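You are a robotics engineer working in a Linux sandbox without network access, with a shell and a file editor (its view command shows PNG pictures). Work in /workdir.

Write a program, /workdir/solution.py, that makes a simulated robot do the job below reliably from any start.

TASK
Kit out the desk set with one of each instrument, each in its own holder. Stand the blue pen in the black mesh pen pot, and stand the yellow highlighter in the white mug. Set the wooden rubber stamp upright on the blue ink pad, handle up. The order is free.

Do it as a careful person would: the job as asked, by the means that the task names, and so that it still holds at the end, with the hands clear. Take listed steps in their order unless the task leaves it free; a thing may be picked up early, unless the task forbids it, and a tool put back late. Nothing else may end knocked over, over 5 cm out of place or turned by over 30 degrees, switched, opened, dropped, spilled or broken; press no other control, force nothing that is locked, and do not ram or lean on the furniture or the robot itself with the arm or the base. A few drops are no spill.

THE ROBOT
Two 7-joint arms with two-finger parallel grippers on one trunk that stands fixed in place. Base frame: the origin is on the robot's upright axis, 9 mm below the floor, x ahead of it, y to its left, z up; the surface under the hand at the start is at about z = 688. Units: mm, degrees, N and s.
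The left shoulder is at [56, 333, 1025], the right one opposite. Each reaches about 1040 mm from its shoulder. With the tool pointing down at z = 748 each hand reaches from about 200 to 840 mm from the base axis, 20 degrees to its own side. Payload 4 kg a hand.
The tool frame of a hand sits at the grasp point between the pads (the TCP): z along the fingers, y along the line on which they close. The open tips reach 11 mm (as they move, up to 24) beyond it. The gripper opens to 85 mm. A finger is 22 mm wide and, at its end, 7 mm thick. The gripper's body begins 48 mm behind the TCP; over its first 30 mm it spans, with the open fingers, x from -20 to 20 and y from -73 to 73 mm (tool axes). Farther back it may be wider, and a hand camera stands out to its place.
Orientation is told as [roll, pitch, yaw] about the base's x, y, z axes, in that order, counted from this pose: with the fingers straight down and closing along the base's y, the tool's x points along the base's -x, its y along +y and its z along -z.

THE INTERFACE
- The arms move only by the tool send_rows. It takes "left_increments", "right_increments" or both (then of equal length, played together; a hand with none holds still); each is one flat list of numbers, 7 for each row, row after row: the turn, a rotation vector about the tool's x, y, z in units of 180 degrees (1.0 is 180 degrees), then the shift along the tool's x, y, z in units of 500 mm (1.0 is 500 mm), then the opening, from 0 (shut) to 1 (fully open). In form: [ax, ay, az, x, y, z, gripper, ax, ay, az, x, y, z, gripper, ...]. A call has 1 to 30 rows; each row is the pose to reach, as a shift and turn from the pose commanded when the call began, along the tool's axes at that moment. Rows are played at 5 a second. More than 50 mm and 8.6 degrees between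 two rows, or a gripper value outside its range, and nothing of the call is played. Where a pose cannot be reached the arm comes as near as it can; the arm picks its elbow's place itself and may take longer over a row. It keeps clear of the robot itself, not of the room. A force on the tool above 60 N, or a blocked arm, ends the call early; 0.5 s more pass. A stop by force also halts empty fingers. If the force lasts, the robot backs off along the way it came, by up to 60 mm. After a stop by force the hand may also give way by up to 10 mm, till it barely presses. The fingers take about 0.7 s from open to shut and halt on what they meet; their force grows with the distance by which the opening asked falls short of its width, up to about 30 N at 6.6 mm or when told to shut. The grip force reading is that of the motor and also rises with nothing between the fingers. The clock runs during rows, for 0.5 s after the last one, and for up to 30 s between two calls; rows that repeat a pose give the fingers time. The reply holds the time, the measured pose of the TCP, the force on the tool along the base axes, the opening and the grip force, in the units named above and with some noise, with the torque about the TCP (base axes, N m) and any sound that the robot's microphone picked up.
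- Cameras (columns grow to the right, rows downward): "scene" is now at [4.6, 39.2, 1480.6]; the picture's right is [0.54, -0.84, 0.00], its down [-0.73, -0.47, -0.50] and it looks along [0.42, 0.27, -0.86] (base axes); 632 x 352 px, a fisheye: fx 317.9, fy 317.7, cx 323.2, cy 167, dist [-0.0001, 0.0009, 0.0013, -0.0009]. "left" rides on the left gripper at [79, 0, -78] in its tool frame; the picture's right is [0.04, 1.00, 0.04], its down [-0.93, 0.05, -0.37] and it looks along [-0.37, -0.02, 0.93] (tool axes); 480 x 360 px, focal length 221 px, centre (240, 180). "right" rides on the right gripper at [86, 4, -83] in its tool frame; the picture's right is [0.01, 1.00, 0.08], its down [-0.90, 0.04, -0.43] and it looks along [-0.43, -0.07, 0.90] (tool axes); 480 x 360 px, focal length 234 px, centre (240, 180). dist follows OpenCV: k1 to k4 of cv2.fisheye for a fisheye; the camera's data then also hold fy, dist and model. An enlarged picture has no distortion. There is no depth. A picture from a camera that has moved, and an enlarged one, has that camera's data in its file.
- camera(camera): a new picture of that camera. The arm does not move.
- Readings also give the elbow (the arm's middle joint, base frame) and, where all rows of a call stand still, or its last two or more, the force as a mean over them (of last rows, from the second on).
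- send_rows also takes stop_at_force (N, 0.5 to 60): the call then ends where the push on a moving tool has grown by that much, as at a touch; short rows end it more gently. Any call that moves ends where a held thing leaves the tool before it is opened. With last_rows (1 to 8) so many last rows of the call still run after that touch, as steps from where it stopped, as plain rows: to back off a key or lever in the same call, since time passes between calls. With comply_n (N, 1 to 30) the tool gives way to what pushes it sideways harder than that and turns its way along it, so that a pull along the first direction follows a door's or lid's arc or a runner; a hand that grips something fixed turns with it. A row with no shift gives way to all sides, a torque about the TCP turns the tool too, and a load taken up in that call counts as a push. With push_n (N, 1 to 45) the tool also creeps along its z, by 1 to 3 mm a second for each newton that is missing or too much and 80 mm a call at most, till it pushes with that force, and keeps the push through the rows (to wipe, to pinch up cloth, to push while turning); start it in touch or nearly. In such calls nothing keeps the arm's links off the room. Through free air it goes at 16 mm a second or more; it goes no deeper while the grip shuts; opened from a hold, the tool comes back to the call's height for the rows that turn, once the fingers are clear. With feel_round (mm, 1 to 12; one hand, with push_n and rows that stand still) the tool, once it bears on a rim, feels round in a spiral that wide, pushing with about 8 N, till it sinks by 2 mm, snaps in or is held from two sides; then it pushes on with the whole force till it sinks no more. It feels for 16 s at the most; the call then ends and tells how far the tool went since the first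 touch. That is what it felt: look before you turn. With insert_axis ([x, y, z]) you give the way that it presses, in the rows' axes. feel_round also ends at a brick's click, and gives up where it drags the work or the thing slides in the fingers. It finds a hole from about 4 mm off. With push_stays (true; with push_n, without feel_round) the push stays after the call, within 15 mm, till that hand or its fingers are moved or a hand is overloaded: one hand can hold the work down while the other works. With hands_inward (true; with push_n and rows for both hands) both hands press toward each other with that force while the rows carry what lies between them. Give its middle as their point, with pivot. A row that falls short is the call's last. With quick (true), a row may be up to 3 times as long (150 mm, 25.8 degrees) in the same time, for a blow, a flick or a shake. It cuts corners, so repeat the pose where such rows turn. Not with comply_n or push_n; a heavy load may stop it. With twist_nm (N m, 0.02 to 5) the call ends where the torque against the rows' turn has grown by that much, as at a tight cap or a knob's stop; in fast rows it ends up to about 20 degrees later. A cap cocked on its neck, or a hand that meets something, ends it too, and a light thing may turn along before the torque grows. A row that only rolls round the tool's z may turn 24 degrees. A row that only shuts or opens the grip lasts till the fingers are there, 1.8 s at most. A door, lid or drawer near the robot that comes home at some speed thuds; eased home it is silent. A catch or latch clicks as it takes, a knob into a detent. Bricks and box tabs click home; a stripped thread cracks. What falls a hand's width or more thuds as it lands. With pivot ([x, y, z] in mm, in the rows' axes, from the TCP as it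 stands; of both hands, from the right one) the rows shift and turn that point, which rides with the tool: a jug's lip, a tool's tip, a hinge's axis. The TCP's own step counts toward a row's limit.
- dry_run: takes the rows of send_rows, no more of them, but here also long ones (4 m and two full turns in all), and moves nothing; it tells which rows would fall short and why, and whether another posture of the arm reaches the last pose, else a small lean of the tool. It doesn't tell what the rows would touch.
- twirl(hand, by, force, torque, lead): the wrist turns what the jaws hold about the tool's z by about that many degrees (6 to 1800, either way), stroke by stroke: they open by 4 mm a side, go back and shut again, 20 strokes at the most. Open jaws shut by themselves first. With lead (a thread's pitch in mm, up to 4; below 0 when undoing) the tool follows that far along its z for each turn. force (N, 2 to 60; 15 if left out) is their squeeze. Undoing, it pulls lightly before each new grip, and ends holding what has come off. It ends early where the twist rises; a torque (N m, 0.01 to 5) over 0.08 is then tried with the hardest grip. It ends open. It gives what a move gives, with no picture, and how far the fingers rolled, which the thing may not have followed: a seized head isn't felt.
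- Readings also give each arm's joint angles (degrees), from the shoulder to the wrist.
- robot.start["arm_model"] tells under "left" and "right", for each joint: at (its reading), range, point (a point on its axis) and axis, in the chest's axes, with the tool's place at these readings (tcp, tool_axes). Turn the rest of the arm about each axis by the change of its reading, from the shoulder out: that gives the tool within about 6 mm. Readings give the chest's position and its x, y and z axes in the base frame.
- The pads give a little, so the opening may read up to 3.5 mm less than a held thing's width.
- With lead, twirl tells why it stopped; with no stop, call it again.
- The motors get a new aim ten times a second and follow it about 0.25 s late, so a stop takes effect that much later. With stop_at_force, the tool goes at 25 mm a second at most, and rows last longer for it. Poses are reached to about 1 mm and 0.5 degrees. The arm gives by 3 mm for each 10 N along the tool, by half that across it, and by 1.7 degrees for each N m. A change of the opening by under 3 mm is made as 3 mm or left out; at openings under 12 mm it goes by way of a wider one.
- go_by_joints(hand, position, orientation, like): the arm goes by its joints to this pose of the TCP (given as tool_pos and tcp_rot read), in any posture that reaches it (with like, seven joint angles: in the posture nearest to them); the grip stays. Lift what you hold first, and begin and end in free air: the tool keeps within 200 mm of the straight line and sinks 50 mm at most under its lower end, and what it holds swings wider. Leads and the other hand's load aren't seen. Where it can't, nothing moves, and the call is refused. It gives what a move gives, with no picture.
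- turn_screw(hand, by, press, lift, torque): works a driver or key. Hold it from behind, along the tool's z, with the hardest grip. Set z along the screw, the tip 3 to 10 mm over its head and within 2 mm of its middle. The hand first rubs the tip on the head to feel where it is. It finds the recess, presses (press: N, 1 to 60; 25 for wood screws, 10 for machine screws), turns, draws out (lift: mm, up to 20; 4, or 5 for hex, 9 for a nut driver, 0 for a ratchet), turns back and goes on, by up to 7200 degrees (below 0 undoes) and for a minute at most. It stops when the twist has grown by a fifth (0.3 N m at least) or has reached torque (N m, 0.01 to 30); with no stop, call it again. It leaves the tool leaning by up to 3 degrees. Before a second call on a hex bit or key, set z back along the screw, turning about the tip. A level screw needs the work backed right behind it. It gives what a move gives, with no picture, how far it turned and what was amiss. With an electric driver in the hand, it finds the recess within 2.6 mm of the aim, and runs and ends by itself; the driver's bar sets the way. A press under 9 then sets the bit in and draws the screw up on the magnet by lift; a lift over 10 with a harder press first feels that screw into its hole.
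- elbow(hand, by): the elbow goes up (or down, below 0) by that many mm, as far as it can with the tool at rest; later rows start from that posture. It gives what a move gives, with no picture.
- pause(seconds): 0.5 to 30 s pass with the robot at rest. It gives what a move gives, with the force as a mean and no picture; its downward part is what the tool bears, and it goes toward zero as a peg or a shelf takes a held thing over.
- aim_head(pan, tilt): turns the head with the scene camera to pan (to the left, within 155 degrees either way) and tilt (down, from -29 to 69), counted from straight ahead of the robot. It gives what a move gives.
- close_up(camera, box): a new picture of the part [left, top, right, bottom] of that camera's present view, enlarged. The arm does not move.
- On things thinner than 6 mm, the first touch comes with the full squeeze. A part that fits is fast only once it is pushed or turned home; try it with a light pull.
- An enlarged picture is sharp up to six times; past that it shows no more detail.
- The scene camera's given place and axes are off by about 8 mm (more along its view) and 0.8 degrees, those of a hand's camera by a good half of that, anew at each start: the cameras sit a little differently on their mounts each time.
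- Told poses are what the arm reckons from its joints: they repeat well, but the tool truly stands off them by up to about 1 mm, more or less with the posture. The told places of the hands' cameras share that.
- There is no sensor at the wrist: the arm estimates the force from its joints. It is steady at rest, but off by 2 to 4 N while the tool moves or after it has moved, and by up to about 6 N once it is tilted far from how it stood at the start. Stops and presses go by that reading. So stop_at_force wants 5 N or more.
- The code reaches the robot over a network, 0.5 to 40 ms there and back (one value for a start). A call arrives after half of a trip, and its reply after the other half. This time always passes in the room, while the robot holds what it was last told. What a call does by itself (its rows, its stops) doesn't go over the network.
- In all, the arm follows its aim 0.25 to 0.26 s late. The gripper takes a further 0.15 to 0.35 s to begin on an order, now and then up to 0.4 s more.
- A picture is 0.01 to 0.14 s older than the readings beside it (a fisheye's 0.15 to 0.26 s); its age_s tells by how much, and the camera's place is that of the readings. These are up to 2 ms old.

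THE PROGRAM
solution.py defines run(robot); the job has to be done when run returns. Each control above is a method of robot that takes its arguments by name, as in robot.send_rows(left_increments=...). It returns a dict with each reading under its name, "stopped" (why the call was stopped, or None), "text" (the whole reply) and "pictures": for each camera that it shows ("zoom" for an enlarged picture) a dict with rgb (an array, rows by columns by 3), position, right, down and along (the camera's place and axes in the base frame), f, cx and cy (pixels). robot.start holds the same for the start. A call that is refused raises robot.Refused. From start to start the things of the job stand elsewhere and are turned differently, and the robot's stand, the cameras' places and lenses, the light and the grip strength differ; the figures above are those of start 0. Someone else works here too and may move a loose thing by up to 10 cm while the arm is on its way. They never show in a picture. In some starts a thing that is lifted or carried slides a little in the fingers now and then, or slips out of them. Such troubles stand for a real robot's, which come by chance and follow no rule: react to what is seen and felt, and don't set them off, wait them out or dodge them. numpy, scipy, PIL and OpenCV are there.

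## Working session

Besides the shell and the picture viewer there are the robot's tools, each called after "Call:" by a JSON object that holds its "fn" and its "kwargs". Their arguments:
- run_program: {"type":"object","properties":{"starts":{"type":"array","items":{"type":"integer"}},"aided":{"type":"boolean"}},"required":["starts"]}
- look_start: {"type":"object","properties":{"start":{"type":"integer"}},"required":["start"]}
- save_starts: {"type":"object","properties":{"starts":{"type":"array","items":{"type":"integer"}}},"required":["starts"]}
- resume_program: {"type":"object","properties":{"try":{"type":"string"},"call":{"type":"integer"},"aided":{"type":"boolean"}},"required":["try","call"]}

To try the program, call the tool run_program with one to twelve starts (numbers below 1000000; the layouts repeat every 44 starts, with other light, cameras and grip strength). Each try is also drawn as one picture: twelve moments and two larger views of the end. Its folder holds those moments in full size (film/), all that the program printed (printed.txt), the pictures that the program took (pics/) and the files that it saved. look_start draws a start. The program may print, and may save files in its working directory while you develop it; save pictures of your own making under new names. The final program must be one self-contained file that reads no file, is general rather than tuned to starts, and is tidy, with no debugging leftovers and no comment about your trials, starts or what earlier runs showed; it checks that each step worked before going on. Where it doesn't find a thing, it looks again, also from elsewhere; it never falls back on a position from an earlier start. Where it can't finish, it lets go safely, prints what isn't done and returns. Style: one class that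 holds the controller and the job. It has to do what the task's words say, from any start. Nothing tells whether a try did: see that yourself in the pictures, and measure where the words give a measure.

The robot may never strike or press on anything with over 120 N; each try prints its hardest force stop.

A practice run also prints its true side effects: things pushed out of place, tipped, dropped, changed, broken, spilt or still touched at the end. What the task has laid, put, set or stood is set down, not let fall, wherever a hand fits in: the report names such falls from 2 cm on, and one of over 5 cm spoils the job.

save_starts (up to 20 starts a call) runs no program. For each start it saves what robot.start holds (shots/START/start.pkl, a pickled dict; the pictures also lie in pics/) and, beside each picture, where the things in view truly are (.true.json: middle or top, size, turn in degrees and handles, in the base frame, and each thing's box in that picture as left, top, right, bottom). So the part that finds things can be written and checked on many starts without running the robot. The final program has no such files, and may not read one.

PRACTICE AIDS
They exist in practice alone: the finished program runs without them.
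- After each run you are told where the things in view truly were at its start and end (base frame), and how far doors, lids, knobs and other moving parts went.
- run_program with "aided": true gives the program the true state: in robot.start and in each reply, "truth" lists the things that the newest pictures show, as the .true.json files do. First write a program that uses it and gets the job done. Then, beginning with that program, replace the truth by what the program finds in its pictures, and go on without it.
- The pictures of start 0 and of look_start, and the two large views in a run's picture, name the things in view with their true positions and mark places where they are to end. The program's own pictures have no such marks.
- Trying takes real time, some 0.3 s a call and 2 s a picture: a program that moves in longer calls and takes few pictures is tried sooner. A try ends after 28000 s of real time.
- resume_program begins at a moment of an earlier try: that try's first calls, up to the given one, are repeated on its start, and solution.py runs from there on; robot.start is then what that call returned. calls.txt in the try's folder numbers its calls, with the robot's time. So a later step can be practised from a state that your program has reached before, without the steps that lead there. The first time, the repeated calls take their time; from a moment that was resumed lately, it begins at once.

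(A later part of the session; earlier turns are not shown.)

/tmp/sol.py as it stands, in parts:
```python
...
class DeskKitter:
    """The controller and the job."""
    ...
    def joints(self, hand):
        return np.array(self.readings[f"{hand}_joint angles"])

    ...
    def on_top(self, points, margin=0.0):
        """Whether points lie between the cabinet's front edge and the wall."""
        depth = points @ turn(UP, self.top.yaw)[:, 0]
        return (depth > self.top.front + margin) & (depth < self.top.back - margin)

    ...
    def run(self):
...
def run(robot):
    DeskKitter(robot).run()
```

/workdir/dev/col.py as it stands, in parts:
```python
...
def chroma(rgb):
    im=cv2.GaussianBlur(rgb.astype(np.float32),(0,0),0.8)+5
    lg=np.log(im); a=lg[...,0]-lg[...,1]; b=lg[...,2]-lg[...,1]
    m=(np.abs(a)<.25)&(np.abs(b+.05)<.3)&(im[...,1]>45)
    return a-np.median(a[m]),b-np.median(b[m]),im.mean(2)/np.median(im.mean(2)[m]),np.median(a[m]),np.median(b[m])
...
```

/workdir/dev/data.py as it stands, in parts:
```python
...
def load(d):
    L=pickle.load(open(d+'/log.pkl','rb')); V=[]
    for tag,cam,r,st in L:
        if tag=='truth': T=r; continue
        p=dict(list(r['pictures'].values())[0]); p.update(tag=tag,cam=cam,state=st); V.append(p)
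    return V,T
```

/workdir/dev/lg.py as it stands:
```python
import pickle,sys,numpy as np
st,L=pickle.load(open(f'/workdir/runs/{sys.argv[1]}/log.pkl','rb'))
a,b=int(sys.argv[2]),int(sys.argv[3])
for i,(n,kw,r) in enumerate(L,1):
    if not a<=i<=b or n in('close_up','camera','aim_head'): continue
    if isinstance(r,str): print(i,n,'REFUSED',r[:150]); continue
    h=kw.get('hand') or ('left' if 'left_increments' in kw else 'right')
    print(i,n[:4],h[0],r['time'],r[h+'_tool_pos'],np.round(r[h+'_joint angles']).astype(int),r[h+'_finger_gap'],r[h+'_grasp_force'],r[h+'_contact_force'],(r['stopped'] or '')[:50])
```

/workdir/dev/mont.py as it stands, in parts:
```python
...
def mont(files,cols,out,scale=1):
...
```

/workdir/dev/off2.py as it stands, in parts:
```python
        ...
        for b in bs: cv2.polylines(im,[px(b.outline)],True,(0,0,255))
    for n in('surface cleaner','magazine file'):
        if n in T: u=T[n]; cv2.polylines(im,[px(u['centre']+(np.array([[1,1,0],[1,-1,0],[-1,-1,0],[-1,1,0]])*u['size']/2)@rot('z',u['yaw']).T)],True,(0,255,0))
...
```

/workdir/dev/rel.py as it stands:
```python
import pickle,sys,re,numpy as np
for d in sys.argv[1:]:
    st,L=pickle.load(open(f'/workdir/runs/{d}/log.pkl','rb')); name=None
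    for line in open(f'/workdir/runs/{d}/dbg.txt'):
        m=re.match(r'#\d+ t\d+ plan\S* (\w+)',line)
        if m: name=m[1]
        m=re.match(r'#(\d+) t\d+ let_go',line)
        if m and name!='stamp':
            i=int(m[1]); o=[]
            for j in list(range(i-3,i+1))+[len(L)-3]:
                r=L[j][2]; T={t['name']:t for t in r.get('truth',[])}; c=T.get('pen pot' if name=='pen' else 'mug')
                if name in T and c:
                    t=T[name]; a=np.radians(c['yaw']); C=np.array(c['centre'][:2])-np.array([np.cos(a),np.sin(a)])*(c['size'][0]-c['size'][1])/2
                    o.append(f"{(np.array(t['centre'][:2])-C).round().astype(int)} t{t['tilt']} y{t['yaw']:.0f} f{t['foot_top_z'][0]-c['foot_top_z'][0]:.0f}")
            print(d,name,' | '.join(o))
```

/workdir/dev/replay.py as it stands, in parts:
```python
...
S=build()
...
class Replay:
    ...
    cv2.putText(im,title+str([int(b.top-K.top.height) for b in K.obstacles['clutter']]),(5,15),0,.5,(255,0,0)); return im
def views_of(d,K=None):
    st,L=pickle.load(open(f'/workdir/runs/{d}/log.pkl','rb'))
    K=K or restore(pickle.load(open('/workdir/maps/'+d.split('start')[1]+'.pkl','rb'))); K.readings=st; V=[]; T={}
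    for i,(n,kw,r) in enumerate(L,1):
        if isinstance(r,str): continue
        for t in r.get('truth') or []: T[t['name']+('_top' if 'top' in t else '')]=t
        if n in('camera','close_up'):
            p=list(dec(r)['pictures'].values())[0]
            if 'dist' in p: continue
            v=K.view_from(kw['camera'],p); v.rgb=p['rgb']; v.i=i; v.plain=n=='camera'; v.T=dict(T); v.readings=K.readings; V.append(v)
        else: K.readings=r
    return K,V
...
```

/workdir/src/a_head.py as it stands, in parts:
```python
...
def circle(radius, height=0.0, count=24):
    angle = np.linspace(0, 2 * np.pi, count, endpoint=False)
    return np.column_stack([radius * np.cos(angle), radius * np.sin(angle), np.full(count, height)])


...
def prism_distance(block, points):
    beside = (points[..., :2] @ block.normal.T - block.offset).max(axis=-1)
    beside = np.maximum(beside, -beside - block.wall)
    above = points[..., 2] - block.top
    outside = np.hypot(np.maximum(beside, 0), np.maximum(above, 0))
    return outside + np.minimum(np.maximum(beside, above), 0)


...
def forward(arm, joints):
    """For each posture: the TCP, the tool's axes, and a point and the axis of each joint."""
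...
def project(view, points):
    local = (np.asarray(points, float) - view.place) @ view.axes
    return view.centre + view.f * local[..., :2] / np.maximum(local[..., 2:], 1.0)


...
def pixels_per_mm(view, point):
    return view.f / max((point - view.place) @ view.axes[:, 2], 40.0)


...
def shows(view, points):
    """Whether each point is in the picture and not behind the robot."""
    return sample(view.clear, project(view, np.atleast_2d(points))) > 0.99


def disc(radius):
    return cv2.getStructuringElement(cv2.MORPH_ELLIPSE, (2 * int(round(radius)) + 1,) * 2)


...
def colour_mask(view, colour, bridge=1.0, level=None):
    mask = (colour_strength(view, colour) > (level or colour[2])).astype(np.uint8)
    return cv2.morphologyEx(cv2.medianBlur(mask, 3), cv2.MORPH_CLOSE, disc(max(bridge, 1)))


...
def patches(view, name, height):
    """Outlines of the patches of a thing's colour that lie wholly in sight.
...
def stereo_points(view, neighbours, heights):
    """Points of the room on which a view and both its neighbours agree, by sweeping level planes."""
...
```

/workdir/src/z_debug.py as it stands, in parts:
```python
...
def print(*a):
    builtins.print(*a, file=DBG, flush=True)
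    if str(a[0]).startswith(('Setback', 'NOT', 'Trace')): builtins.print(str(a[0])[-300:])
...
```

View /workdir/runs/016_start16/film.png

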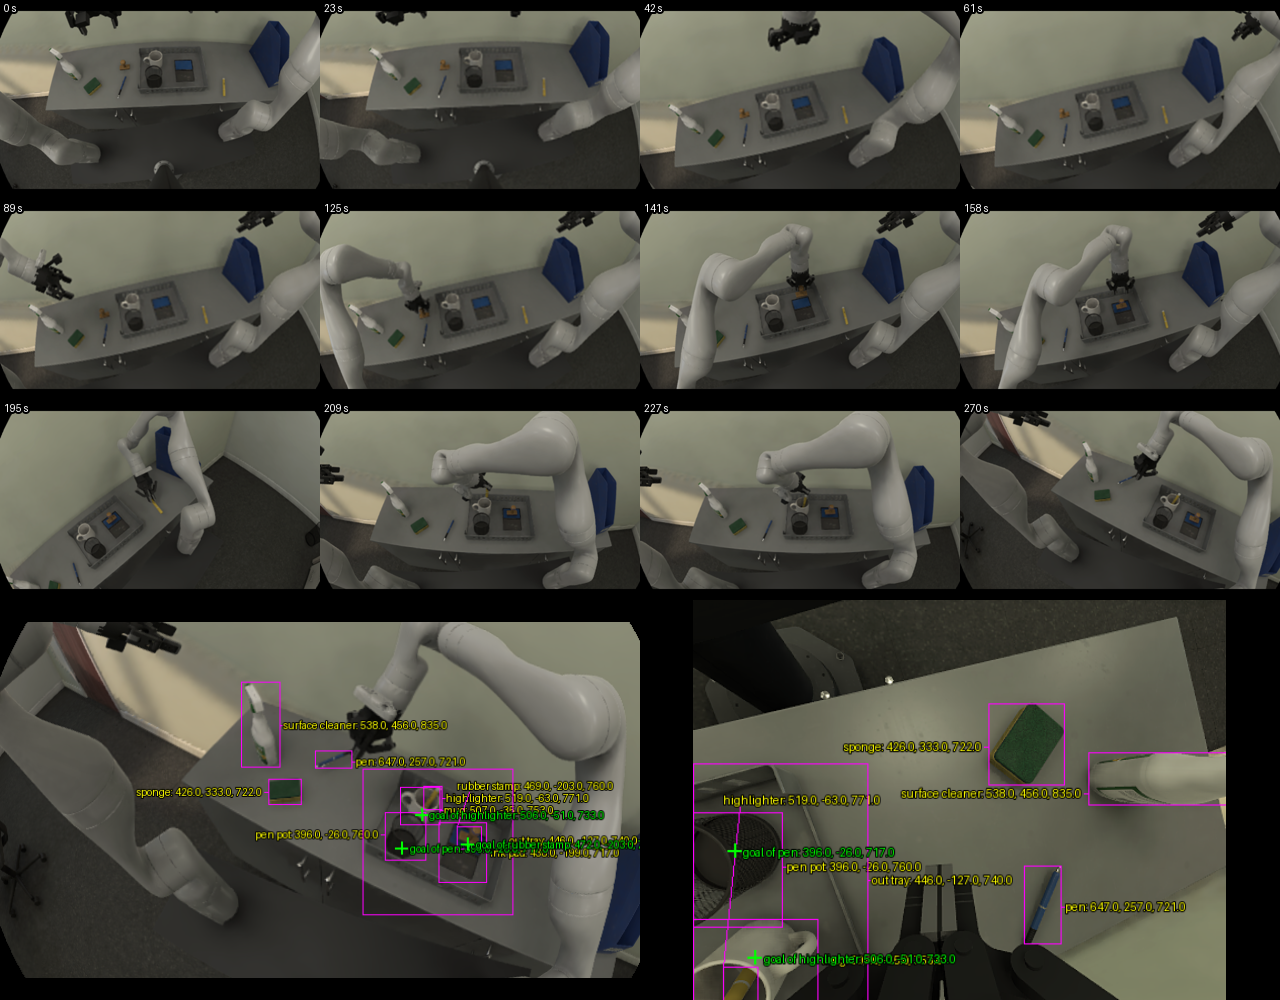

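```bash
cd /workdir/dev && cat > drops.py <<'E'
import pickle,sys,glob,numpy as np
np.set_printoptions(precision=0,suppress=True,linewidth=200)
N=('pen','highlighter','rubber stamp')
for d in sys.argv[1:]:
    st,L=pickle.load(open(f'/workdir/runs/{d}/log.pkl','rb')); T={}; held=None; seq=''; prev=st; lines=[]; top=None
    for i,(n,kw,r) in enumerate(L):
        if isinstance(r,str): continue
        for t in r.get('truth') or []:
            if 'centre' in t: T[t['name']]=t
        if top is None and 'rubber stamp' in T: top=T['rubber stamp']['foot_top_z'][0]
        if 'left_tool_pos' not in r or n in('aim_head','pause'): continue
        h=kw.get('hand') or ('left' if 'left_increments' in kw else 'right'); p=np.array(r[h+'_tool_pos'])
        if n=='send_rows' and kw[h+'_increments'][6]==0 and not held and r[h+'_finger_gap']>4 and prev[h+'_finger_gap']>r[h+'_finger_gap']+3:
            held=min(N,key=lambda k:np.linalg.norm(T[k]['centre']-p)); F=r[h+'_grasp_force']; g=r[h+'_finger_gap']
        elif held and r[h+'_finger_gap']<4:
            a=np.array(T[held]['centre']); end=None
            for _,_,q in L[i+1:i+45]:
                if isinstance(q,str): continue
                for t in q.get('truth') or []:
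                    if t['name']==held and end is None and q.get('time',0)>r['time']+1.5: end=np.array(t['centre'])
            lines.append(f"   {held[:3]} g{g:.0f} {n[:4]} h{p[2]-top:.0f} hand{p[:2]} "+(f"end{end-[0,0,top]} d{np.linalg.norm((end-p)[:2]):.0f}" if end is not None else ''))
            seq+=held[0].upper(); held=None
        elif held and n=='send_rows' and kw[h+'_increments'][6]>0: seq+=held[0]; held=None
        prev=r
    print(d,seq,'F',F); print('\n'.join(lines),end='\n' if lines else '')
E
python3 drops.py 015_start{1..8} 016_start{7,9,10,11,12,13,14,15,16,17,18,19}
```

```text
015_start1 rhhp F 55.6
015_start2 rhp F 69.6
015_start3 RrrhPPPPp F 41.9
   rub g32 send h143 hand[659. -79.] end[577. -98.  16.] d84
   pen g10 go_b h326 hand[445.  48.] end[507.  57.   4.] d62
   pen g10 go_b h316 hand[465. -36.] end[508. -23.   6.] d44
   pen g13 send h100 hand[531.  27.] end[505. -12.   4.] d47
   pen g13 send h84 hand[526.  35.] end[512. -14.   5.] d51
015_start4 rhp F 42.9
015_start5 rhPPp F 29.7
   pen g9 send h103 hand[511. 303.] end[558. 288.   4.] d49
   pen g9 send h103 hand[515. 304.] end[551. 291.   4.] d38
015_start6 rhhp F 21.2
015_start7 rp F 81.0
015_start8 rhp F 88.7
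016_start7 rhp F 80.9
016_start9 rhp F 60.6
016_start10 rhp F 63.5
016_start11 rhPPPPPpppppPPppp F 22.5
   pen g10 send h91 hand[460. 182.] end[504. 162.   5.] d48
   pen g10 go_b h220 hand[459. 193.] end[479. 191.   4.] d20
   pen g10 go_b h257 hand[432. 217.] end[405. 215.   5.] d27
   pen g13 send h102 hand[457. 184.] end[433. 252.   4.] d73
   pen g13 go_b h262 hand[433. 134.] end[385. 113.   5.] d52
   pen g10 send h81 hand[551. 163.] end[586. 205.   5.] d55
   pen g10 go_b h252 hand[566. 156.] end[582. 144.   6.] d20
016_start12 RRHhPp F 96.5
   rub g28 go_b h238 hand[751. 240.] end[701. 266.  14.] d57
   rub g28 send h163 hand[ 813. -351.] end[ 658. -333.   14.] d156
   hig g14 go_b h245 hand[ 602. -280.] end[ 596. -293.    7.] d15
   pen g8 send h80 hand[546. 249.] end[596. 242.   3.] d50
016_start13 rhPPPpppPpppppPPp F 44.4
   pen g12 go_b h135 hand[420. 183.] end[447. 225.   6.] d50
   pen g10 send h67 hand[414. 182.] end[448. 225.   6.] d55
   pen g10 go_b h331 hand[326. 156.] end[364. 193.   4.] d53
   pen g10 send h101 hand[450. 237.] end[509. 237.   5.] d59
   pen g10 go_b h106 hand[460. 235.] end[513. 235.   6.] d53
   pen g10 send h67 hand[420. 235.] end[468. 236.   6.] d48
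016_start14 rHHhP F 31.1
   hig g16 send h75 hand[ 471. -405.] end[ 440. -444.    8.] d50
   hig g16 go_b h216 hand[ 481. -402.] end[ 465. -441.    8.] d43
   pen g10 go_b h218 hand[648. 405.] end[674. 356.   5.] d55
016_start15 rhp F 37.8
016_start16 rh F 78.8
016_start17 rppPp F 54.7
   pen g10 send h68 hand[433. 162.] end[458. 203.   6.] d48
016_start18 rhp F 34.9
016_start19 rhppppp F 23.1
```

```bash
cd /workdir/dev && time python3 replay.py 016_start{7,9,10,11,12,13,14,15,16,17,18,19} 2>&1 | tail -5
```

```text
Setback: a pose is out of reach
Setback: a pose is out of reach
real	2m34.997s
user	2m36.986s
sys	0m2.253s
```

```bash
cd /workdir/dev && cat mont.py; cat > t8.py <<'E'
from replay import *
K,V=views_of('016_start12')
W=[v for v in V if 188<v.i<=218]; print([(v.i,v.camera) for v in W], W[-1].T['rubber stamp'])
out=[]
for v in W:
    im=v.rgb[...,::-1].copy()
    for l in S.patches(v,'stamp',K.top.height): cv2.polylines(im,[l.astype(np.int32)],True,(0,255,0))
    out.append(cv2.resize(im,(400,300)))
K,V=views_of('016_start17'); p=K.things['highlighter'].place
v=max([v for v in V if not v.plain and v.i<400 and S.shows(v,p)[0]],key=lambda v:-np.linalg.norm(S.project(v,p)-np.array(v.grey.shape[::-1])/2)); im=v.rgb[...,::-1].copy()
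for b in K.obstacles['clutter']: cv2.polylines(im,[S.project(v,np.c_[b.outline,np.full(len(b.outline),K.top.height)]).astype(np.int32)],True,(0,0,255))
out.append(cv2.resize(im,(400,300))); print(v.T['magazine file'])
mont(out,4,'m2.png')
E
python3 t8.py
```

```text
import cv2,numpy as np,sys
def mont(files,cols,out,scale=1):
    ims=[cv2.imread(f) if isinstance(f,str) else f for f in files]
    h=max(i.shape[0] for i in ims);w=max(i.shape[1] for i in ims)
    rows=(len(ims)+cols-1)//cols
    M=np.zeros((rows*h,cols*w,3),np.uint8)
    for k,i in enumerate(ims):
        M[k//cols*h:k//cols*h+i.shape[0],k%cols*w:k%cols*w+i.shape[1]]=i
    if scale!=1: M=cv2.resize(M,None,fx=scale,fy=scale,interpolation=cv2.INTER_AREA if scale<1 else cv2.INTER_CUBIC)
    cv2.imwrite(out,M)
if __name__=='__main__':
    mont(sys.argv[4:],int(sys.argv[2]),sys.argv[1],float(sys.argv[3]))bash:  3843 Killed                     python3 t8.py
```

```bash
cd /workdir/dev && sed -i 's/def views_of(d,K=None):/def views_of(d,K=None,a=0,b=420):/; s/        if n in(.camera.,.close_up.):/        if i>b: break\n        if n in("camera","close_up"):\n            if i<a: continue/' replay.py && python3 t8.py && free -g | head -2
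```

```text
[(198, 'right'), (201, 'right'), (210, 'left'), (213, 'left')] {'name': 'rubber stamp', 'centre': [658.0, -333.0, 680.0], 'size': [57.0, 29.0, 72.0], 'yaw': 176.0, 'tilt': 89, 'foot_top_z': [665.0, 695.0], 'handles': [[657.0, -354.0, 680.0]]}
{'name': 'magazine file', 'centre': [502.0, -641.0, 943.0], 'size': [99.0, 303.0, 313.0], 'yaw': -50.0, 'tilt': 0, 'foot_top_z': [786.0, 1099.0]}
               total        used        free      shared  buff/cache   available
Mem:               3           0           2           0           0           3
```

View /workdir/dev/m2.png

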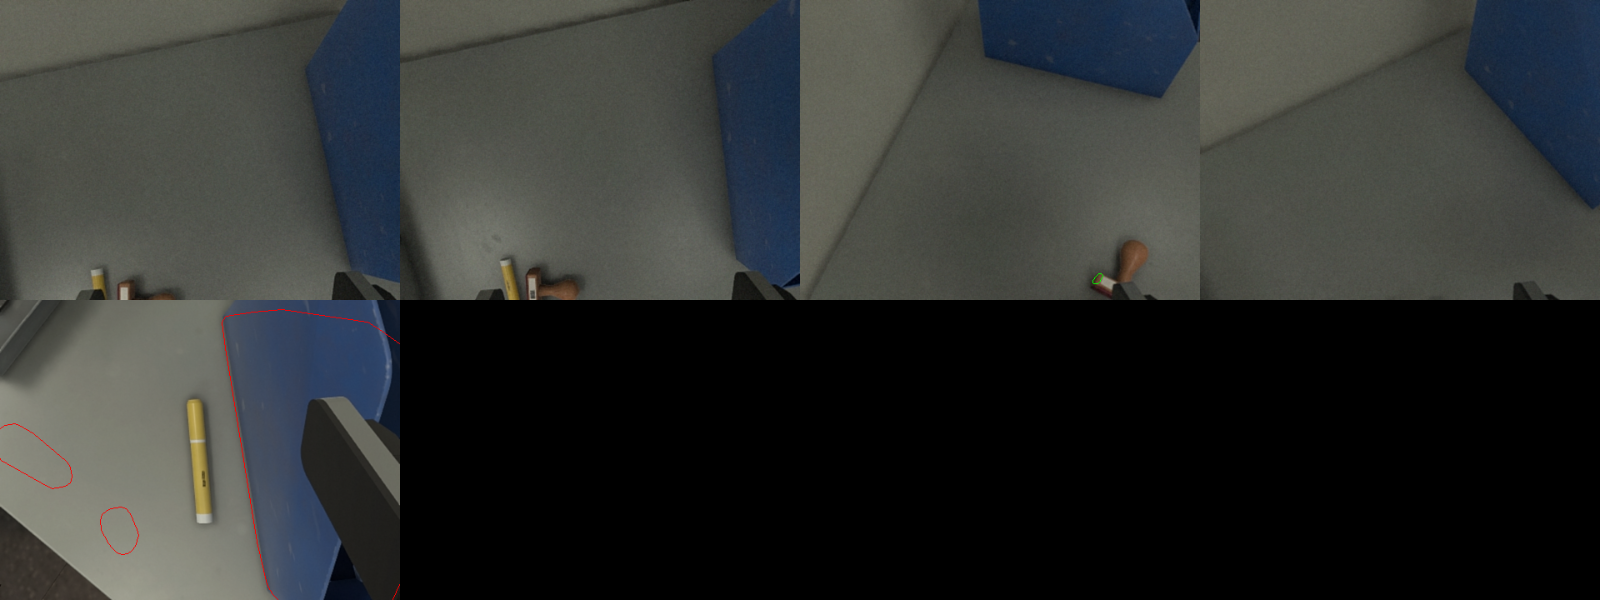

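View /workdir/dev/m1.png

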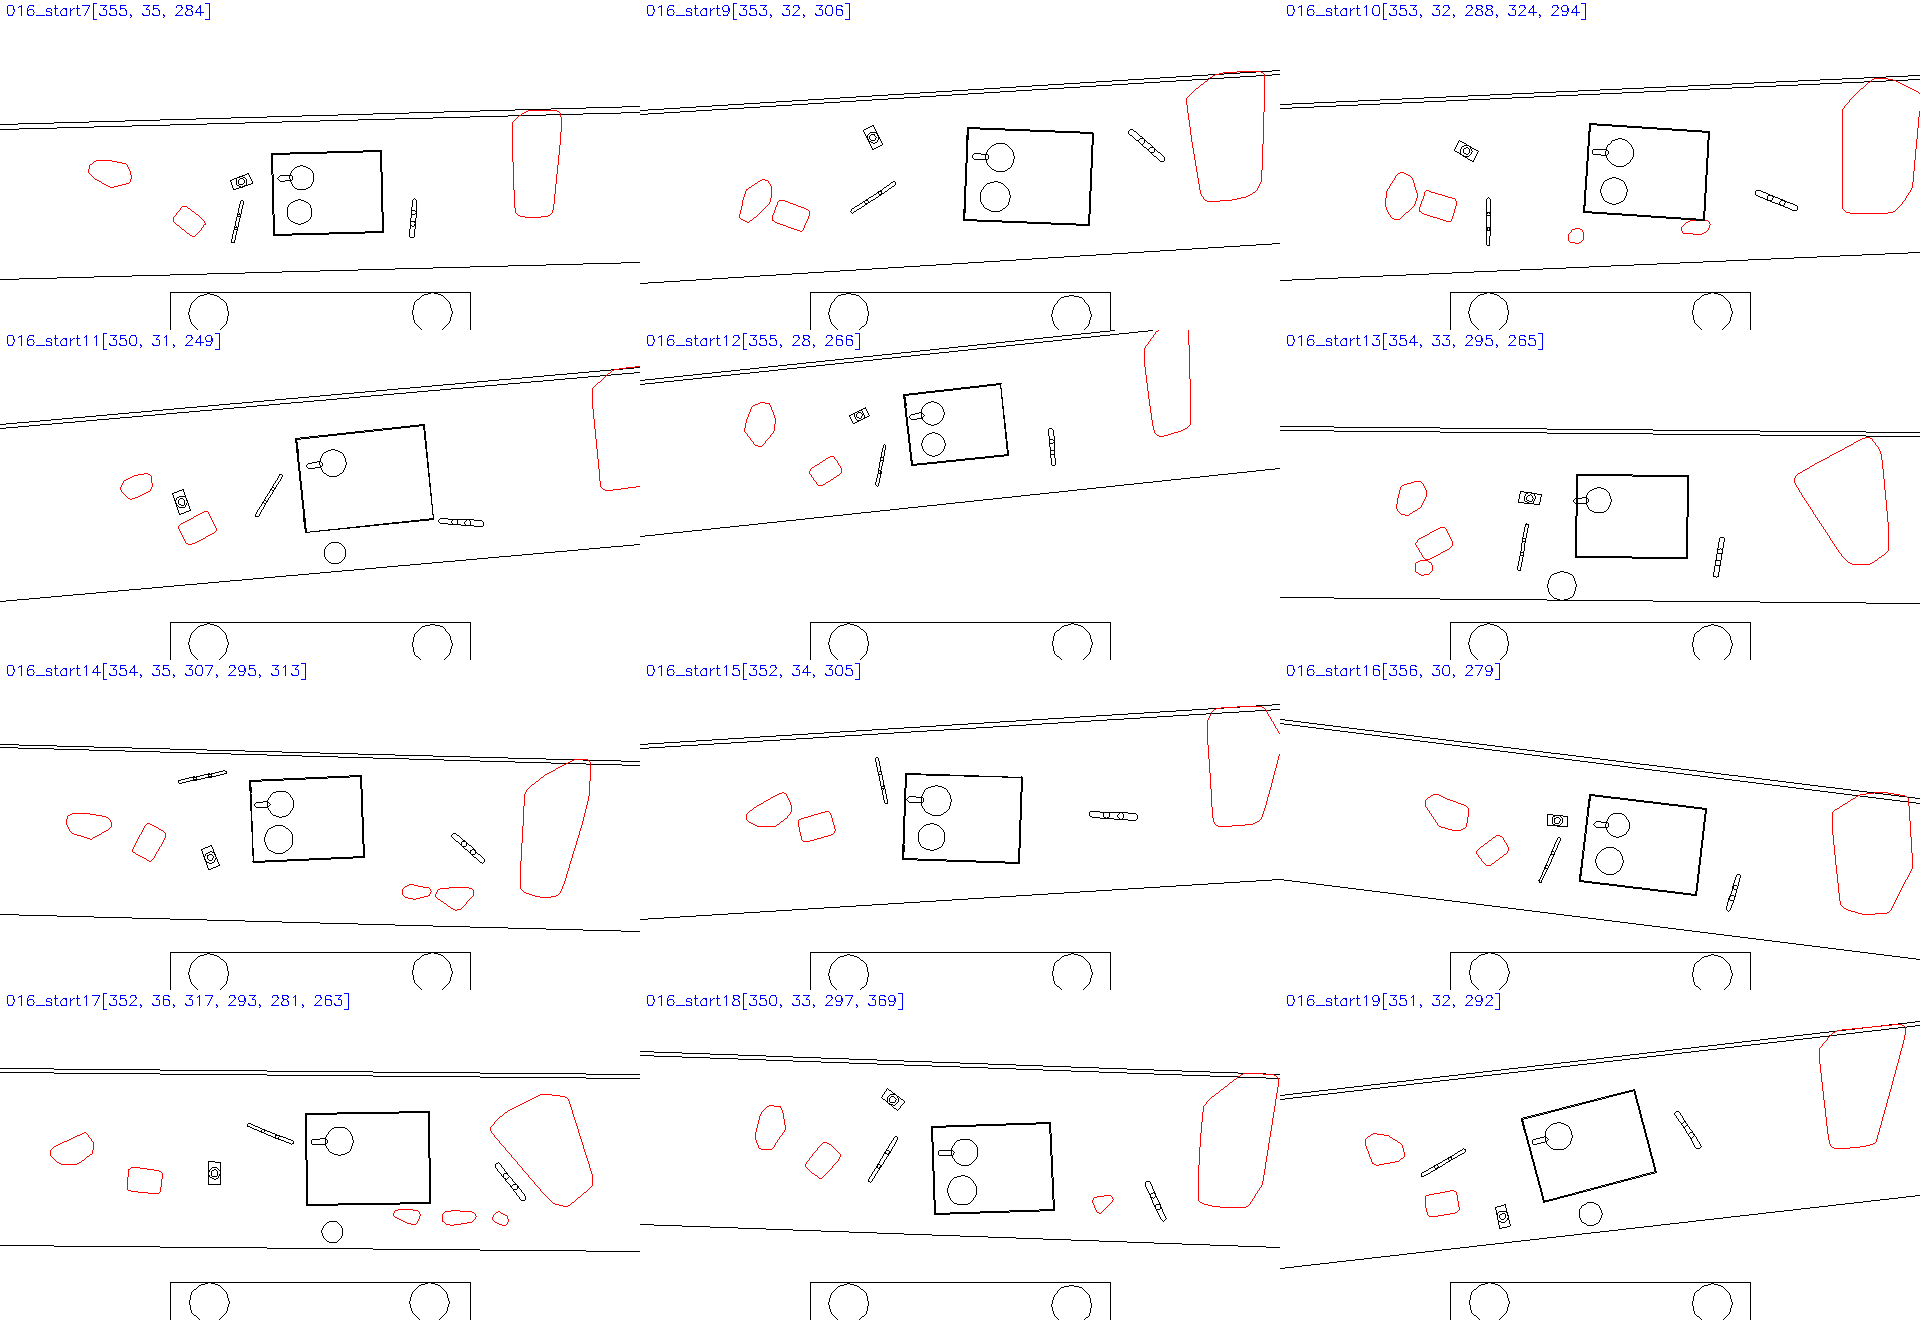

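```bash
cd /workdir && grep -E "stamp" runs/016_start12/dbg.txt | sed -n '24,40p' | cut -c1-150; cd dev; cat > t5.py <<'E'
from replay import *
for d in sys.argv[1:]:
    K,V=views_of(d,b=125); h=K.top.height
    scans=[[v for v in V if v.plain and v.camera==c][2:11] for c in S.SIDE]
    levels = h + np.r_[-700, -450, -300, -200, -130, -80, -40, np.arange(-12, 370, 6)]
    P=np.vstack([np.c_[p,np.full(len(p),k+10*j)] for j,s in enumerate(scans) for k in range(1,len(s)-1) for p in [S.stereo_points(s[k],(s[k-1],s[k+1]),levels)]])
    P=P[K.on_top(P[:,:3],15)&(P[:,2]>h+125)&(S.prism_distance(K.obstacles['clutter'][0],P[:,:3])>25)]
    t=S.cKDTree(P[:,:2]); _,g=S.connected_components(t.sparse_distance_matrix(t,18))
    b=V[-1].T.get('surface cleaner',{}).get('centre',[0,0,0]); o=''
    for l in np.flatnonzero(np.bincount(g)>60):
        c=P[g==l]; o+=(' B' if np.linalg.norm(c[:,:2].mean(0)-b[:2])<60 else ' x')+str(sorted(np.unique(c[:,3],return_counts=True)[1].tolist())[::-1][:3])
    print(d,o)
E
python3 t5.py 016_start{7,9,10,11,12,13,14,15,16,17,18,19}
```

```text
#559 t726 find_loose(0.7s) stamp NONE
#580 t768 find_loose(0.0s) stamp NONE
#656 t818 find_loose(0.8s) stamp [ 665.5 -356.2  710.5] yaw 112 zz 0.96 sz 70 m 0.58 ERR [-6.5 -3.2 30.5] dyaw -87 tilt 89
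#656 t818 plan(2.9s) stamp right cost 15.2 gripcost 1.7 pitch 26 open 50 aside False q [-13.  52.   0.  74. -24.  56. -78.]
Setback: the stamp is no longer where it was
#676 t858 find_loose(0.7s) stamp NONE
#696 t891 find_loose(0.8s) stamp NONE
#717 t932 find_loose(0.0s) stamp NONE
#793 t986 find_loose(0.8s) stamp [ 665.3 -356.2  705.6] yaw 113 zz 0.95 sz 70 m 0.61 ERR [-6.7 -3.2 25.6] dyaw -86 tilt 89
#793 t986 plan(2.7s) stamp right cost 15.6 gripcost 1.5 pitch -16 open 50 aside False q [   5.   60.    0.   55.   15.   76. -130.]
Setback: the stamp is no longer where it was
#832 t1064 find_loose(0.8s) stamp NONE
#853 t1106 find_loose(0.0s) stamp NONE
#929 t1157 find_loose(0.9s) stamp NONE
Setback: the stamp is nowhere to be seen
#947 t1167 find_loose(0.6s) stamp NONE
#967 t1199 find_loose(0.8s) stamp NONE
016_start7  B[321, 320, 316]
016_start9  B[462, 439, 320] x[80] x[87]
016_start10  x[83] B[584, 512, 483] x[40, 13, 8] x[94, 42, 7] x[75, 16]
016_start11  B[180, 88, 48] x[70] x[121]
016_start12  x[471, 343, 262]
016_start13  B[342, 315, 262] x[70]
016_start14  x[115, 2] B[579, 277, 263] x[134] x[86, 1] x[116, 7]
016_start15  B[612, 526, 429] x[72] x[87]
016_start16  B[458, 409, 391]
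016_start17  x[114, 98, 52] B[631, 557, 215] x[110, 43] x[124, 7] x[187] x[65]
016_start18  B[518, 471, 396] x[62, 31] x[123, 9] x[73, 2]
016_start19  x[77] B[219, 165, 160] x[105]
```

```bash
cd /workdir/dev && cat > t8.py <<'E'
from replay import *
out=[]
for d,cam,ks in (('016_start17','right',(1,2,4)),('016_start11','left',(5,))):
    K,V=views_of(d,b=125); h=K.top.height
    s=[v for v in V if v.plain and v.camera==cam][2:11]
    levels = h + np.r_[-700, -450, -300, -200, -130, -80, -40, np.arange(-12, 370, 6)]
    for k in ks:
        P=S.stereo_points(s[k],(s[k-1],s[k+1]),levels); P=P[K.on_top(P,15)&(P[:,2]>h+125)]
        im=s[k].rgb[...,::-1].copy()
        for u in S.project(s[k],P).astype(int): cv2.circle(im,tuple(u),1,(0,255,255))
        out.append(cv2.resize(im,(400,300)))
K,V=views_of('016_start12',a=515,b=560); print([(v.i,v.camera) for v in V],V[-1].T['rubber stamp'])
for v in V[-4:]:
    im=v.rgb[...,::-1].copy(); m=S.colour_mask(v,S.WOOD)
    cv2.drawContours(im,cv2.findContours(m,cv2.RETR_LIST,cv2.CHAIN_APPROX_NONE)[0],-1,(0,255,0))
    u=S.project(v,np.array(V[-1].T['rubber stamp']['centre']))
    out.append(cv2.resize(cv2.getRectSubPix(im,(240,180),tuple(u)),(400,300)))
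mont(out,4,'m2.png')
E
python3 t8.py
```

```text
[(515, 'left'), (516, 'right'), (519, 'scene'), (526, 'left'), (527, 'right'), (530, 'scene'), (531, 'left'), (532, 'right'), (535, 'scene'), (536, 'left'), (537, 'right'), (540, 'scene'), (543, 'right'), (545, 'right'), (552, 'left'), (555, 'left')] {'name': 'rubber stamp', 'centre': [672.0, -353.0, 680.0], 'size': [57.0, 29.0, 72.0], 'yaw': -161.0, 'tilt': 89, 'foot_top_z': [665.0, 695.0], 'handles': [[678.0, -372.0, 680.0]]}
```

View /workdir/dev/m2.png

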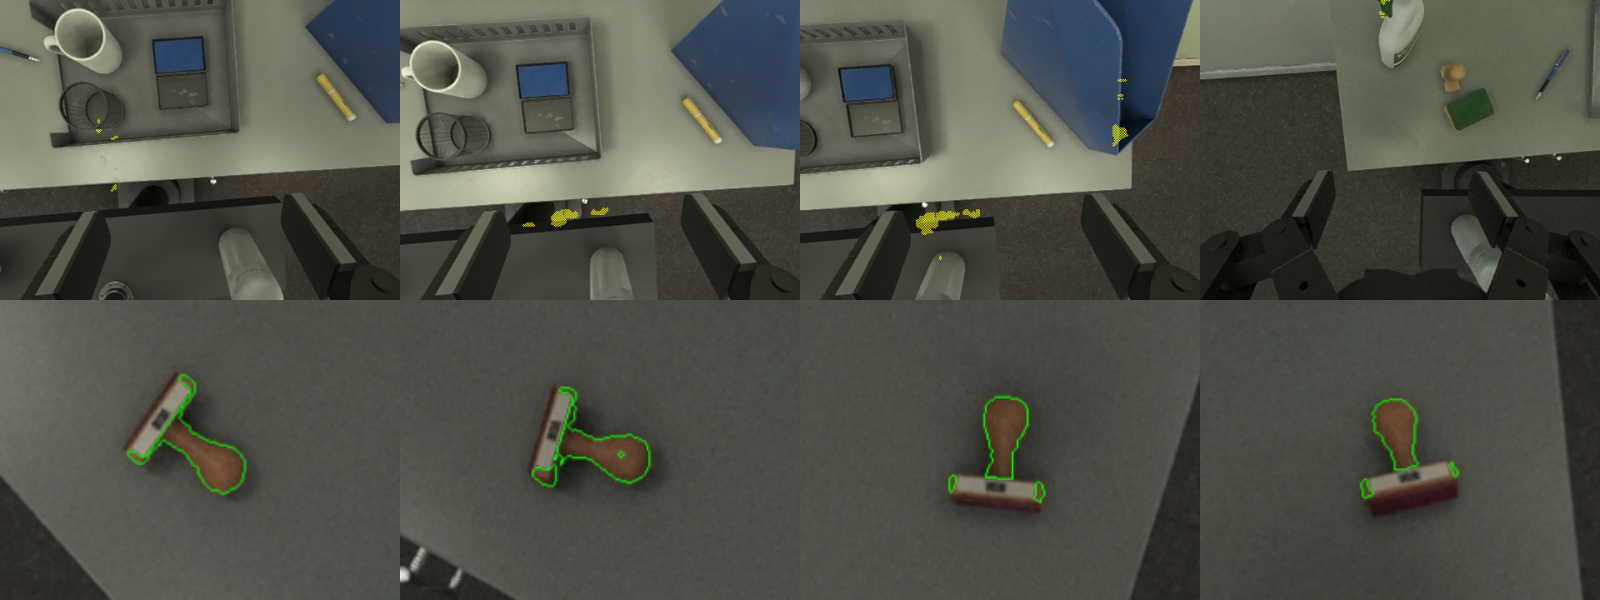

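```bash
cd /workdir/dev && cat > t8.py <<'E'
from replay import *
for d in ['014_start0']+[f'015_start{k}' for k in (1,2,3,4,5,6,8)]+[f'016_start{k}' for k in (7,9,10,11,12,13,14,15,16,17,18,19)]:
    K,V=views_of(d,b=200); H={'rubber stamp':[], 'highlighter':[]}
    for v in V:
        if v.plain: continue
        for n in H:
            if n not in v.T: continue
            c=np.array(v.T[n]['centre'])
            if not S.shows(v,c)[0] or v.T[n]['tilt']>20 or (n!='highlighter' and v.i>125): continue
            m=np.zeros(v.grey.shape,np.uint8); cv2.circle(m,tuple(S.project(v,c).astype(int)),int(45*S.pixels_per_mm(v,c)),1,-1)
            m=cv2.erode(m*((v.chroma>.25)&(v.hue>-120)&(v.hue<50)).astype(np.uint8),S.disc(1))>0
            if m.sum()>150: H[n].append(np.r_[np.percentile(v.hue[m],[3,50,97]),np.median(v.chroma[m])*100])
    print(d[4:],*[f"{n[:3]} lo {np.min(h,0)[0]:.0f} med {np.min(h,0)[1]:.0f}..{np.max(h,0)[1]:.0f} hi {np.max(h,0)[2]:.0f} c {np.min(h,0)[3]:.0f}..{np.max(h,0)[3]:.0f} |" for n,h in H.items() if h])
    del K,V
E
python3 t8.py; grep stamp ../runs/016_start15/dbg.txt | head -4 | cut -c1-150
```

```text
start0 rub lo -61 med -54..-51 hi -46 c 35..38 | hig lo -85 med -84..-82 hi -79 c 55..70 |
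start1 rub lo -59 med -54..-52 hi -47 c 47..50 | hig lo -85 med -84..-83 hi -79 c 101..118 |
start2 rub lo -71 med -68..-66 hi -62 c 66..68 | hig lo -85 med -84..-83 hi -80 c 66..79 |
start3 rub lo -52 med -45..-42 hi -36 c 44..45 | hig lo -81 med -79..-76 hi -70 c 70..75 |
start4 rub lo -61 med -58..-57 hi -51 c 52..55 | hig lo -80 med -79..-78 hi -75 c 64..69 |
start5 rub lo -63 med -59..-58 hi -51 c 42..43 | hig lo -84 med -83..-82 hi -79 c 80..94 |
start6 rub lo -62 med -59..-58 hi -53 c 45..50 | hig lo -76 med -72..-70 hi -66 c 73..86 |
start8 rub lo -70 med -66..-63 hi -58 c 60..66 | hig lo -84 med -81..-80 hi -70 c 79..97 |
start7 rub lo -47 med -42..-40 hi -34 c 47..51 | hig lo -75 med -73..-72 hi -67 c 69..79 |
start9 rub lo -68 med -65..-65 hi -59 c 68..72 | hig lo -83 med -82..-81 hi -78 c 76..89 |
start10 rub lo -61 med -58..-56 hi -51 c 60..62 | hig lo -78 med -76..-75 hi -70 c 78..88 |
start11 rub lo -61 med -57..-56 hi -51 c 40..43 | hig lo -78 med -76..-75 hi -70 c 78..86 |
start12 rub lo -42 med -37..-34 hi -28 c 42..44 | hig lo -78 med -76..-74 hi -68 c 65..81 |
start13 rub lo -47 med -43..-40 hi -35 c 49..52 | hig lo -82 med -81..-79 hi -76 c 77..91 |
start14 rub lo -65 med -62..-61 hi -56 c 59..67 | hig lo -79 med -77..-75 hi -71 c 77..93 |
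start15 rub lo -61 med -58..-57 hi -52 c 51..52 | hig lo -84 med -83..-82 hi -78 c 71..78 |
start16 rub lo -63 med -60..-53 hi -48 c 44..50 | hig lo -80 med -79..-78 hi -75 c 58..77 |
start17 rub lo -54 med -50..-49 hi -44 c 48..52 | hig lo -79 med -77..-76 hi -74 c 55..63 |
start18 rub lo -44 med -39..-39 hi -31 c 42..43 | hig lo -79 med -77..-77 hi -72 c 66..73 |
start19 rub lo -51 med -45..-43 hi -35 c 37..39 | hig lo -82 med -79..-78 hi -74 c 89..100 |
#127 t120 find_loose(0.1s) stamp NONE
#132 t127 find_loose(0.0s) stamp NONE
#154 t170 find_loose(0.0s) stamp NONE
#235 t227 find_loose(0.5s) stamp [719.5 375.8 807.1] yaw 33 zz 1.00 sz 81 m 0.88 ERR [-0.5 -0.2  0.1] dyaw 179 tilt 0
```

```bash
cd /workdir/dev && cat > t8.py <<'E'
from replay import *
out=[]
def add(v):
    im=v.rgb[...,::-1].copy(); c=np.array(v.T['rubber stamp']['centre']); s=S.pixels_per_mm(v,c)
    if not S.shows(v,c)[0]: return
    m=S.colour_mask(v,(-25,53,.22),7*s)
    cv2.drawContours(im,cv2.findContours(m,cv2.RETR_LIST,cv2.CHAIN_APPROX_NONE)[0],-1,(0,255,0))
    out.append(cv2.resize(cv2.getRectSubPix(im,(int(120*s),)*2,tuple(S.project(v,c))),(200,200)))
    r=(v.hue>-25)&(v.hue<60)&(v.chroma>.22)&(m>0)
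    if r.sum()>30: print(np.percentile(v.hue[r],[10,50,90]),np.median(v.chroma[r]).round(2),end=';')
for d,a,b in (('016_start12',541,560),('016_start12',146,187),('015_start3',128,180),('016_start19',125,153)):
    K,V=views_of(d,a=a,b=b)
    for v in V: add(v)
mont(out[:40],8,'m2.png')
E
python3 t8.py
```

```text
[-23.2 -13.7   3.6] 0.35;[-23.4 -13.3   3.5] 0.33;[-22.2   5.6  14.1] 0.47;[-20.8  10.4  15.1] 0.61;[-22.9   0.5  12.6] 0.47;[-24.6 -22.5 -18. ] 0.29;[-22.1  -0.1  12.5] 0.42;[-23.8   8.4  14.4] 0.51;[-23.9   5.5  13.5] 0.46;[-23.9   3.7  13.7] 0.45;[-23.8   2.5  13.4] 0.42;[-20.3  10.2  14. ] 0.55;[-24.   -5.8  13. ] 0.41;[-24.5 -21.4  -9.4] 0.33;[-21.9  -4.    3.3] 0.44;[-19.2  -2.1   4.9] 0.47;[-20.5  -3.9   3. ] 0.43;[-22.2  -4.8   3.3] 0.42;[-20.4   5.5  10.3] 0.51;[-19.5   4.2   9.1] 0.51;[-20.5   4.2   9.7] 0.5;[-18.7   4.1   9.1] 0.48;[-19.8  -2.    4.2] 0.43;[-20.9   2.1   8. ] 0.47;[-23.6 -21.6 -15.6] 0.36;[-24.3 -20.9 -12.4] 0.39;[-20.2  -5.6   3.7] 0.43;
```

View /workdir/dev/m2.png

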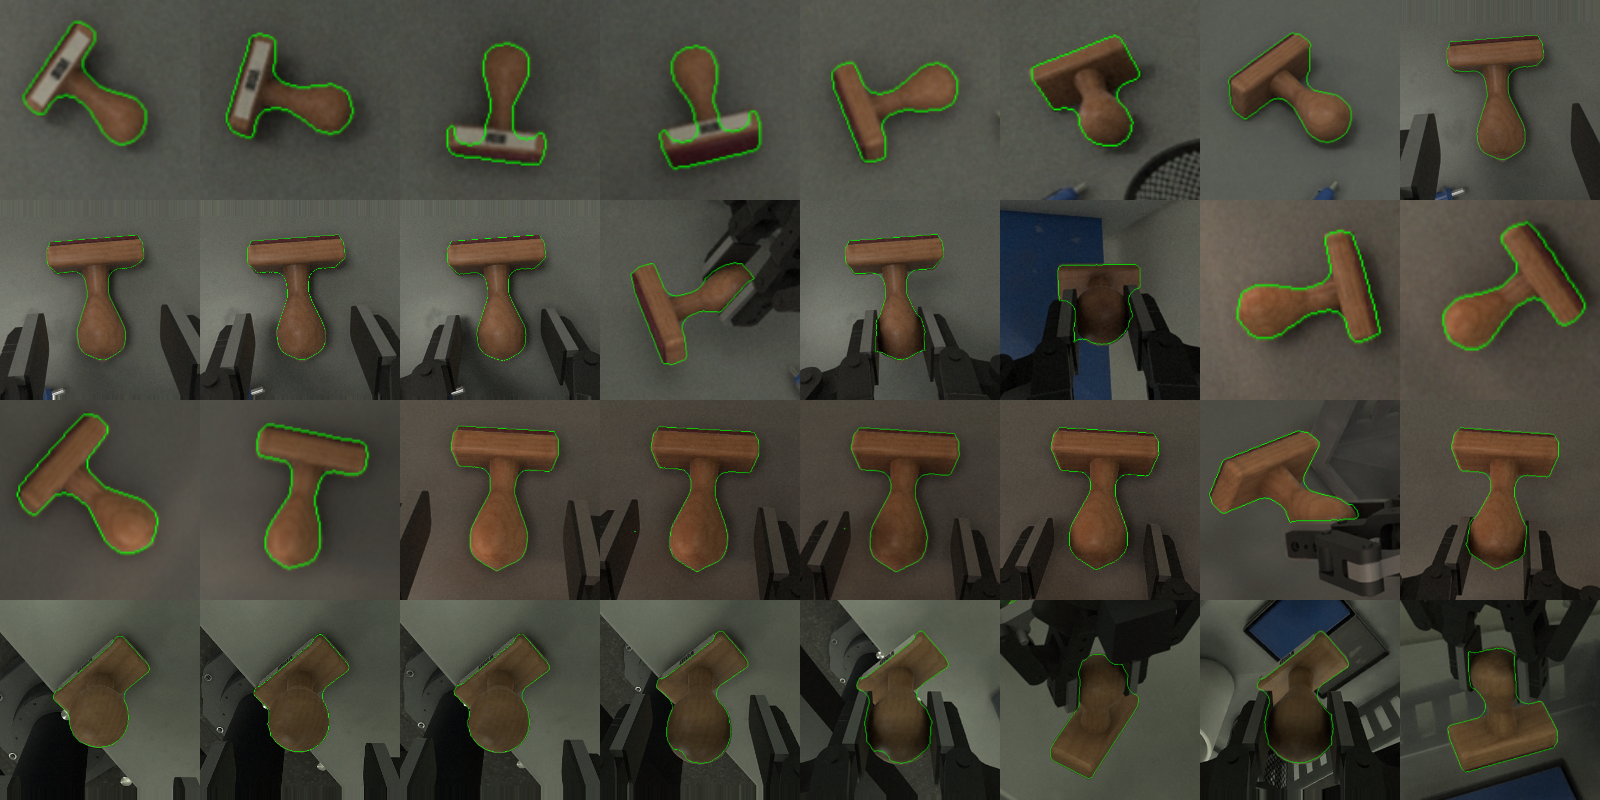

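```bash
cd /workdir/dev && cat > t9.py <<'E'
import pickle,sys,numpy as np
for d in sys.argv[1:]:
    st,L=pickle.load(open(f'/workdir/runs/{d}/log.pkl','rb')); prev=st
    for i,(n,kw,r) in enumerate(L,1):
        if isinstance(r,str): print(d,i,n,r[:60],np.round(prev[kw['hand']+'_joint angles']),np.round(kw['like']),prev[kw['hand']+'_tool_pos'],np.round(kw['position']),prev[('left' if kw['hand']=='right' else 'right')+'_tool_pos'])
        elif 'left_tool_pos' in r: prev=r
E
python3 t9.py 016_start{11,12,13,14,17,19}; python3 lg.py 016_start16 254 262; python3 rel.py 016_start{7,9,10,12,14,15,18} | sed 's/ | .* | / -> /'; python3 lg.py 016_start12 176 189
```

```text
016_start13 957 go_by_joints it found no way there; nothing moved [  68.   39.   -0.   61.  -36.   58. -114.] [ 65.  58.   0.  29. -42.  99. -83.] [178.3, 374.4, 1059.9] [ 147.  334. 1033.] [379.9, 500.0, 1220.1]
254 send r 266.2 [450.4, 132.1, 808.5] [ 38  63  -1  52 -22  79 126] 12.2 78.6 [-1.0, 0.0, -1.0] 
016_start7 highlighter [11 -5] t85 y149 f6 -> [19 -4] t78 y173 f5
016_start7 pen [16 -7] t76 y136 f2 -> [ 18 -10] t72 y133 f2
016_start9 highlighter [ 1 11] t79 y-91 f7 -> [ 1 20] t72 y-92 f6
016_start9 pen [ 15 -18] t79 y-46 f3 -> [ 18 -20] t76 y-46 f3
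016_start10 highlighter [15 -9] t91 y148 f7 -> [ 18 -11] t90 y149 f7
016_start10 pen [-12 -22] t77 y-117 f4 -> [-12 -22] t77 y-117 f4
016_start12 highlighter [  3 -15] t101 y101 f5 -> [  3 -18] t104 y99 f5
016_start12 pen [ 3 22] t82 y88 f2 -> [ 3 24] t80 y90 f2
016_start14 highlighter [-1  9] t79 y91 f6 -> [-1 17] t72 y91 f6
016_start15 highlighter [13 14] t80 y-137 f7 -> [16 17] t77 y-136 f7
016_start15 pen [-3 25] t79 y104 f3 -> [-4 26] t78 y104 f3
016_start18 highlighter [-6 17] t80 y-75 f6 -> [-7 20] t77 y-76 f6
016_start18 pen [-14  24] t80 y-54 f3 -> [-17  25] t79 y-48 f3
177 go_b r 194.7 [689.6, 242.6, 863.3] [ 36  64   0  47 -29  37  48] 28.9 80.2 [-1.4, -0.4, -0.5] 
178 go_b r 196.6 [720.4, 93.6, 863.5] [31 58  1 53 -7 44 54] 28.9 96.3 [-1.2, 0.7, 0.2] 
179 go_b r 198.5 [751.6, -54.2, 863.2] [28 56  1 55 16 51 60] 28.9 96.9 [-1.0, -0.4, 0.1] 
180 go_b r 200.5 [782.6, -202.6, 862.8] [23 59  0 55 39 58 64] 28.9 96.4 [-1.5, -0.4, -1.3] 
181 go_b r 202.3 [813.4, -350.5, 863.2] [18 67  1 52 61 65 70] 28.9 96.9 [-2.5, -0.2, -1.4] 
182 go_b r 203.3 [813.6, -350.3, 804.6] [18 73  2 49 61 65 70] 28.9 97.5 [-2.3, -1.1, -1.6] 
188 send r 206.1 [813.3, -350.7, 829.3] [18 71  1 49 61 66 72] 0.0 39.5 [-3.4, -1.1, -0.4] stopped in row 3 (right hand): the held thing left
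189 paus r 208.1 [813.3, -350.6, 829.4] [18 71  1 49 61 66 72] 0.0 76.6 [-3.4, -1.3, -0.5] 
```

```bash
cd /workdir && tail -3 runs/016_start16/calls.txt | cut -c1-400; cd dev; cat > t9.py <<'E'
from replay import *
K=S.DeskKitter(Replay('016_start16')); r0=S.DeskKitter.route
def route(K,h,g):
    s=r0(K,h,g)
    if K.held[h]: print(K.held[h].name); print(np.c_[np.vstack([K.joints(h),s]),S.forward(K.arms[h],np.vstack([K.joints(h),s]))[0]].round().astype(int))
    return s
S.DeskKitter.route=route
try: K.run()
except Exception as e: print(repr(e))
E
python3 t9.py
```

```text
258 267.6 s camera
259 267.6 s close_up
260 269.7 s go_by_joints
stamp
[[  24   38    1   92   -1   50   -8  520  129  846]
 [  24   25    1   95   -1   50   -8  520  129  946]
 [  40   35    0   76   -1   63  -21  496  -37  946]
 [  52   50    0   47    0   76  -34  471 -203  946]
 [  52   58    0   44    0   76  -34  471 -203  867]]
highlighter
[[ -33   54  -27   94   15   79  162  350 -414  807]
 [ -28   21  -27  103   15   79  162  350 -415  967]
 [   9   21  -18  102   24   76  128  403 -295  967]
 [  35   26   -9   96   33   72   95  457 -175  967]
 [  53   35    0   87   42   69   62  510  -55  967]
 [  53   38    0   86   42   69   62  510  -55  941]]
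pen
[[  38   63   -1   52  -22   79  126  450  132  809]
 [  38   38   -1   59  -22   79  126  450  132 1039]
 [  52   30   -1   69   12   81   85  430   48 1039]
 [  69   27    0   92   46   82   45  410  -37 1039]
 [  69   36    0   92   46   82   45  410  -37  976]]
IndexError('list index out of range')
```

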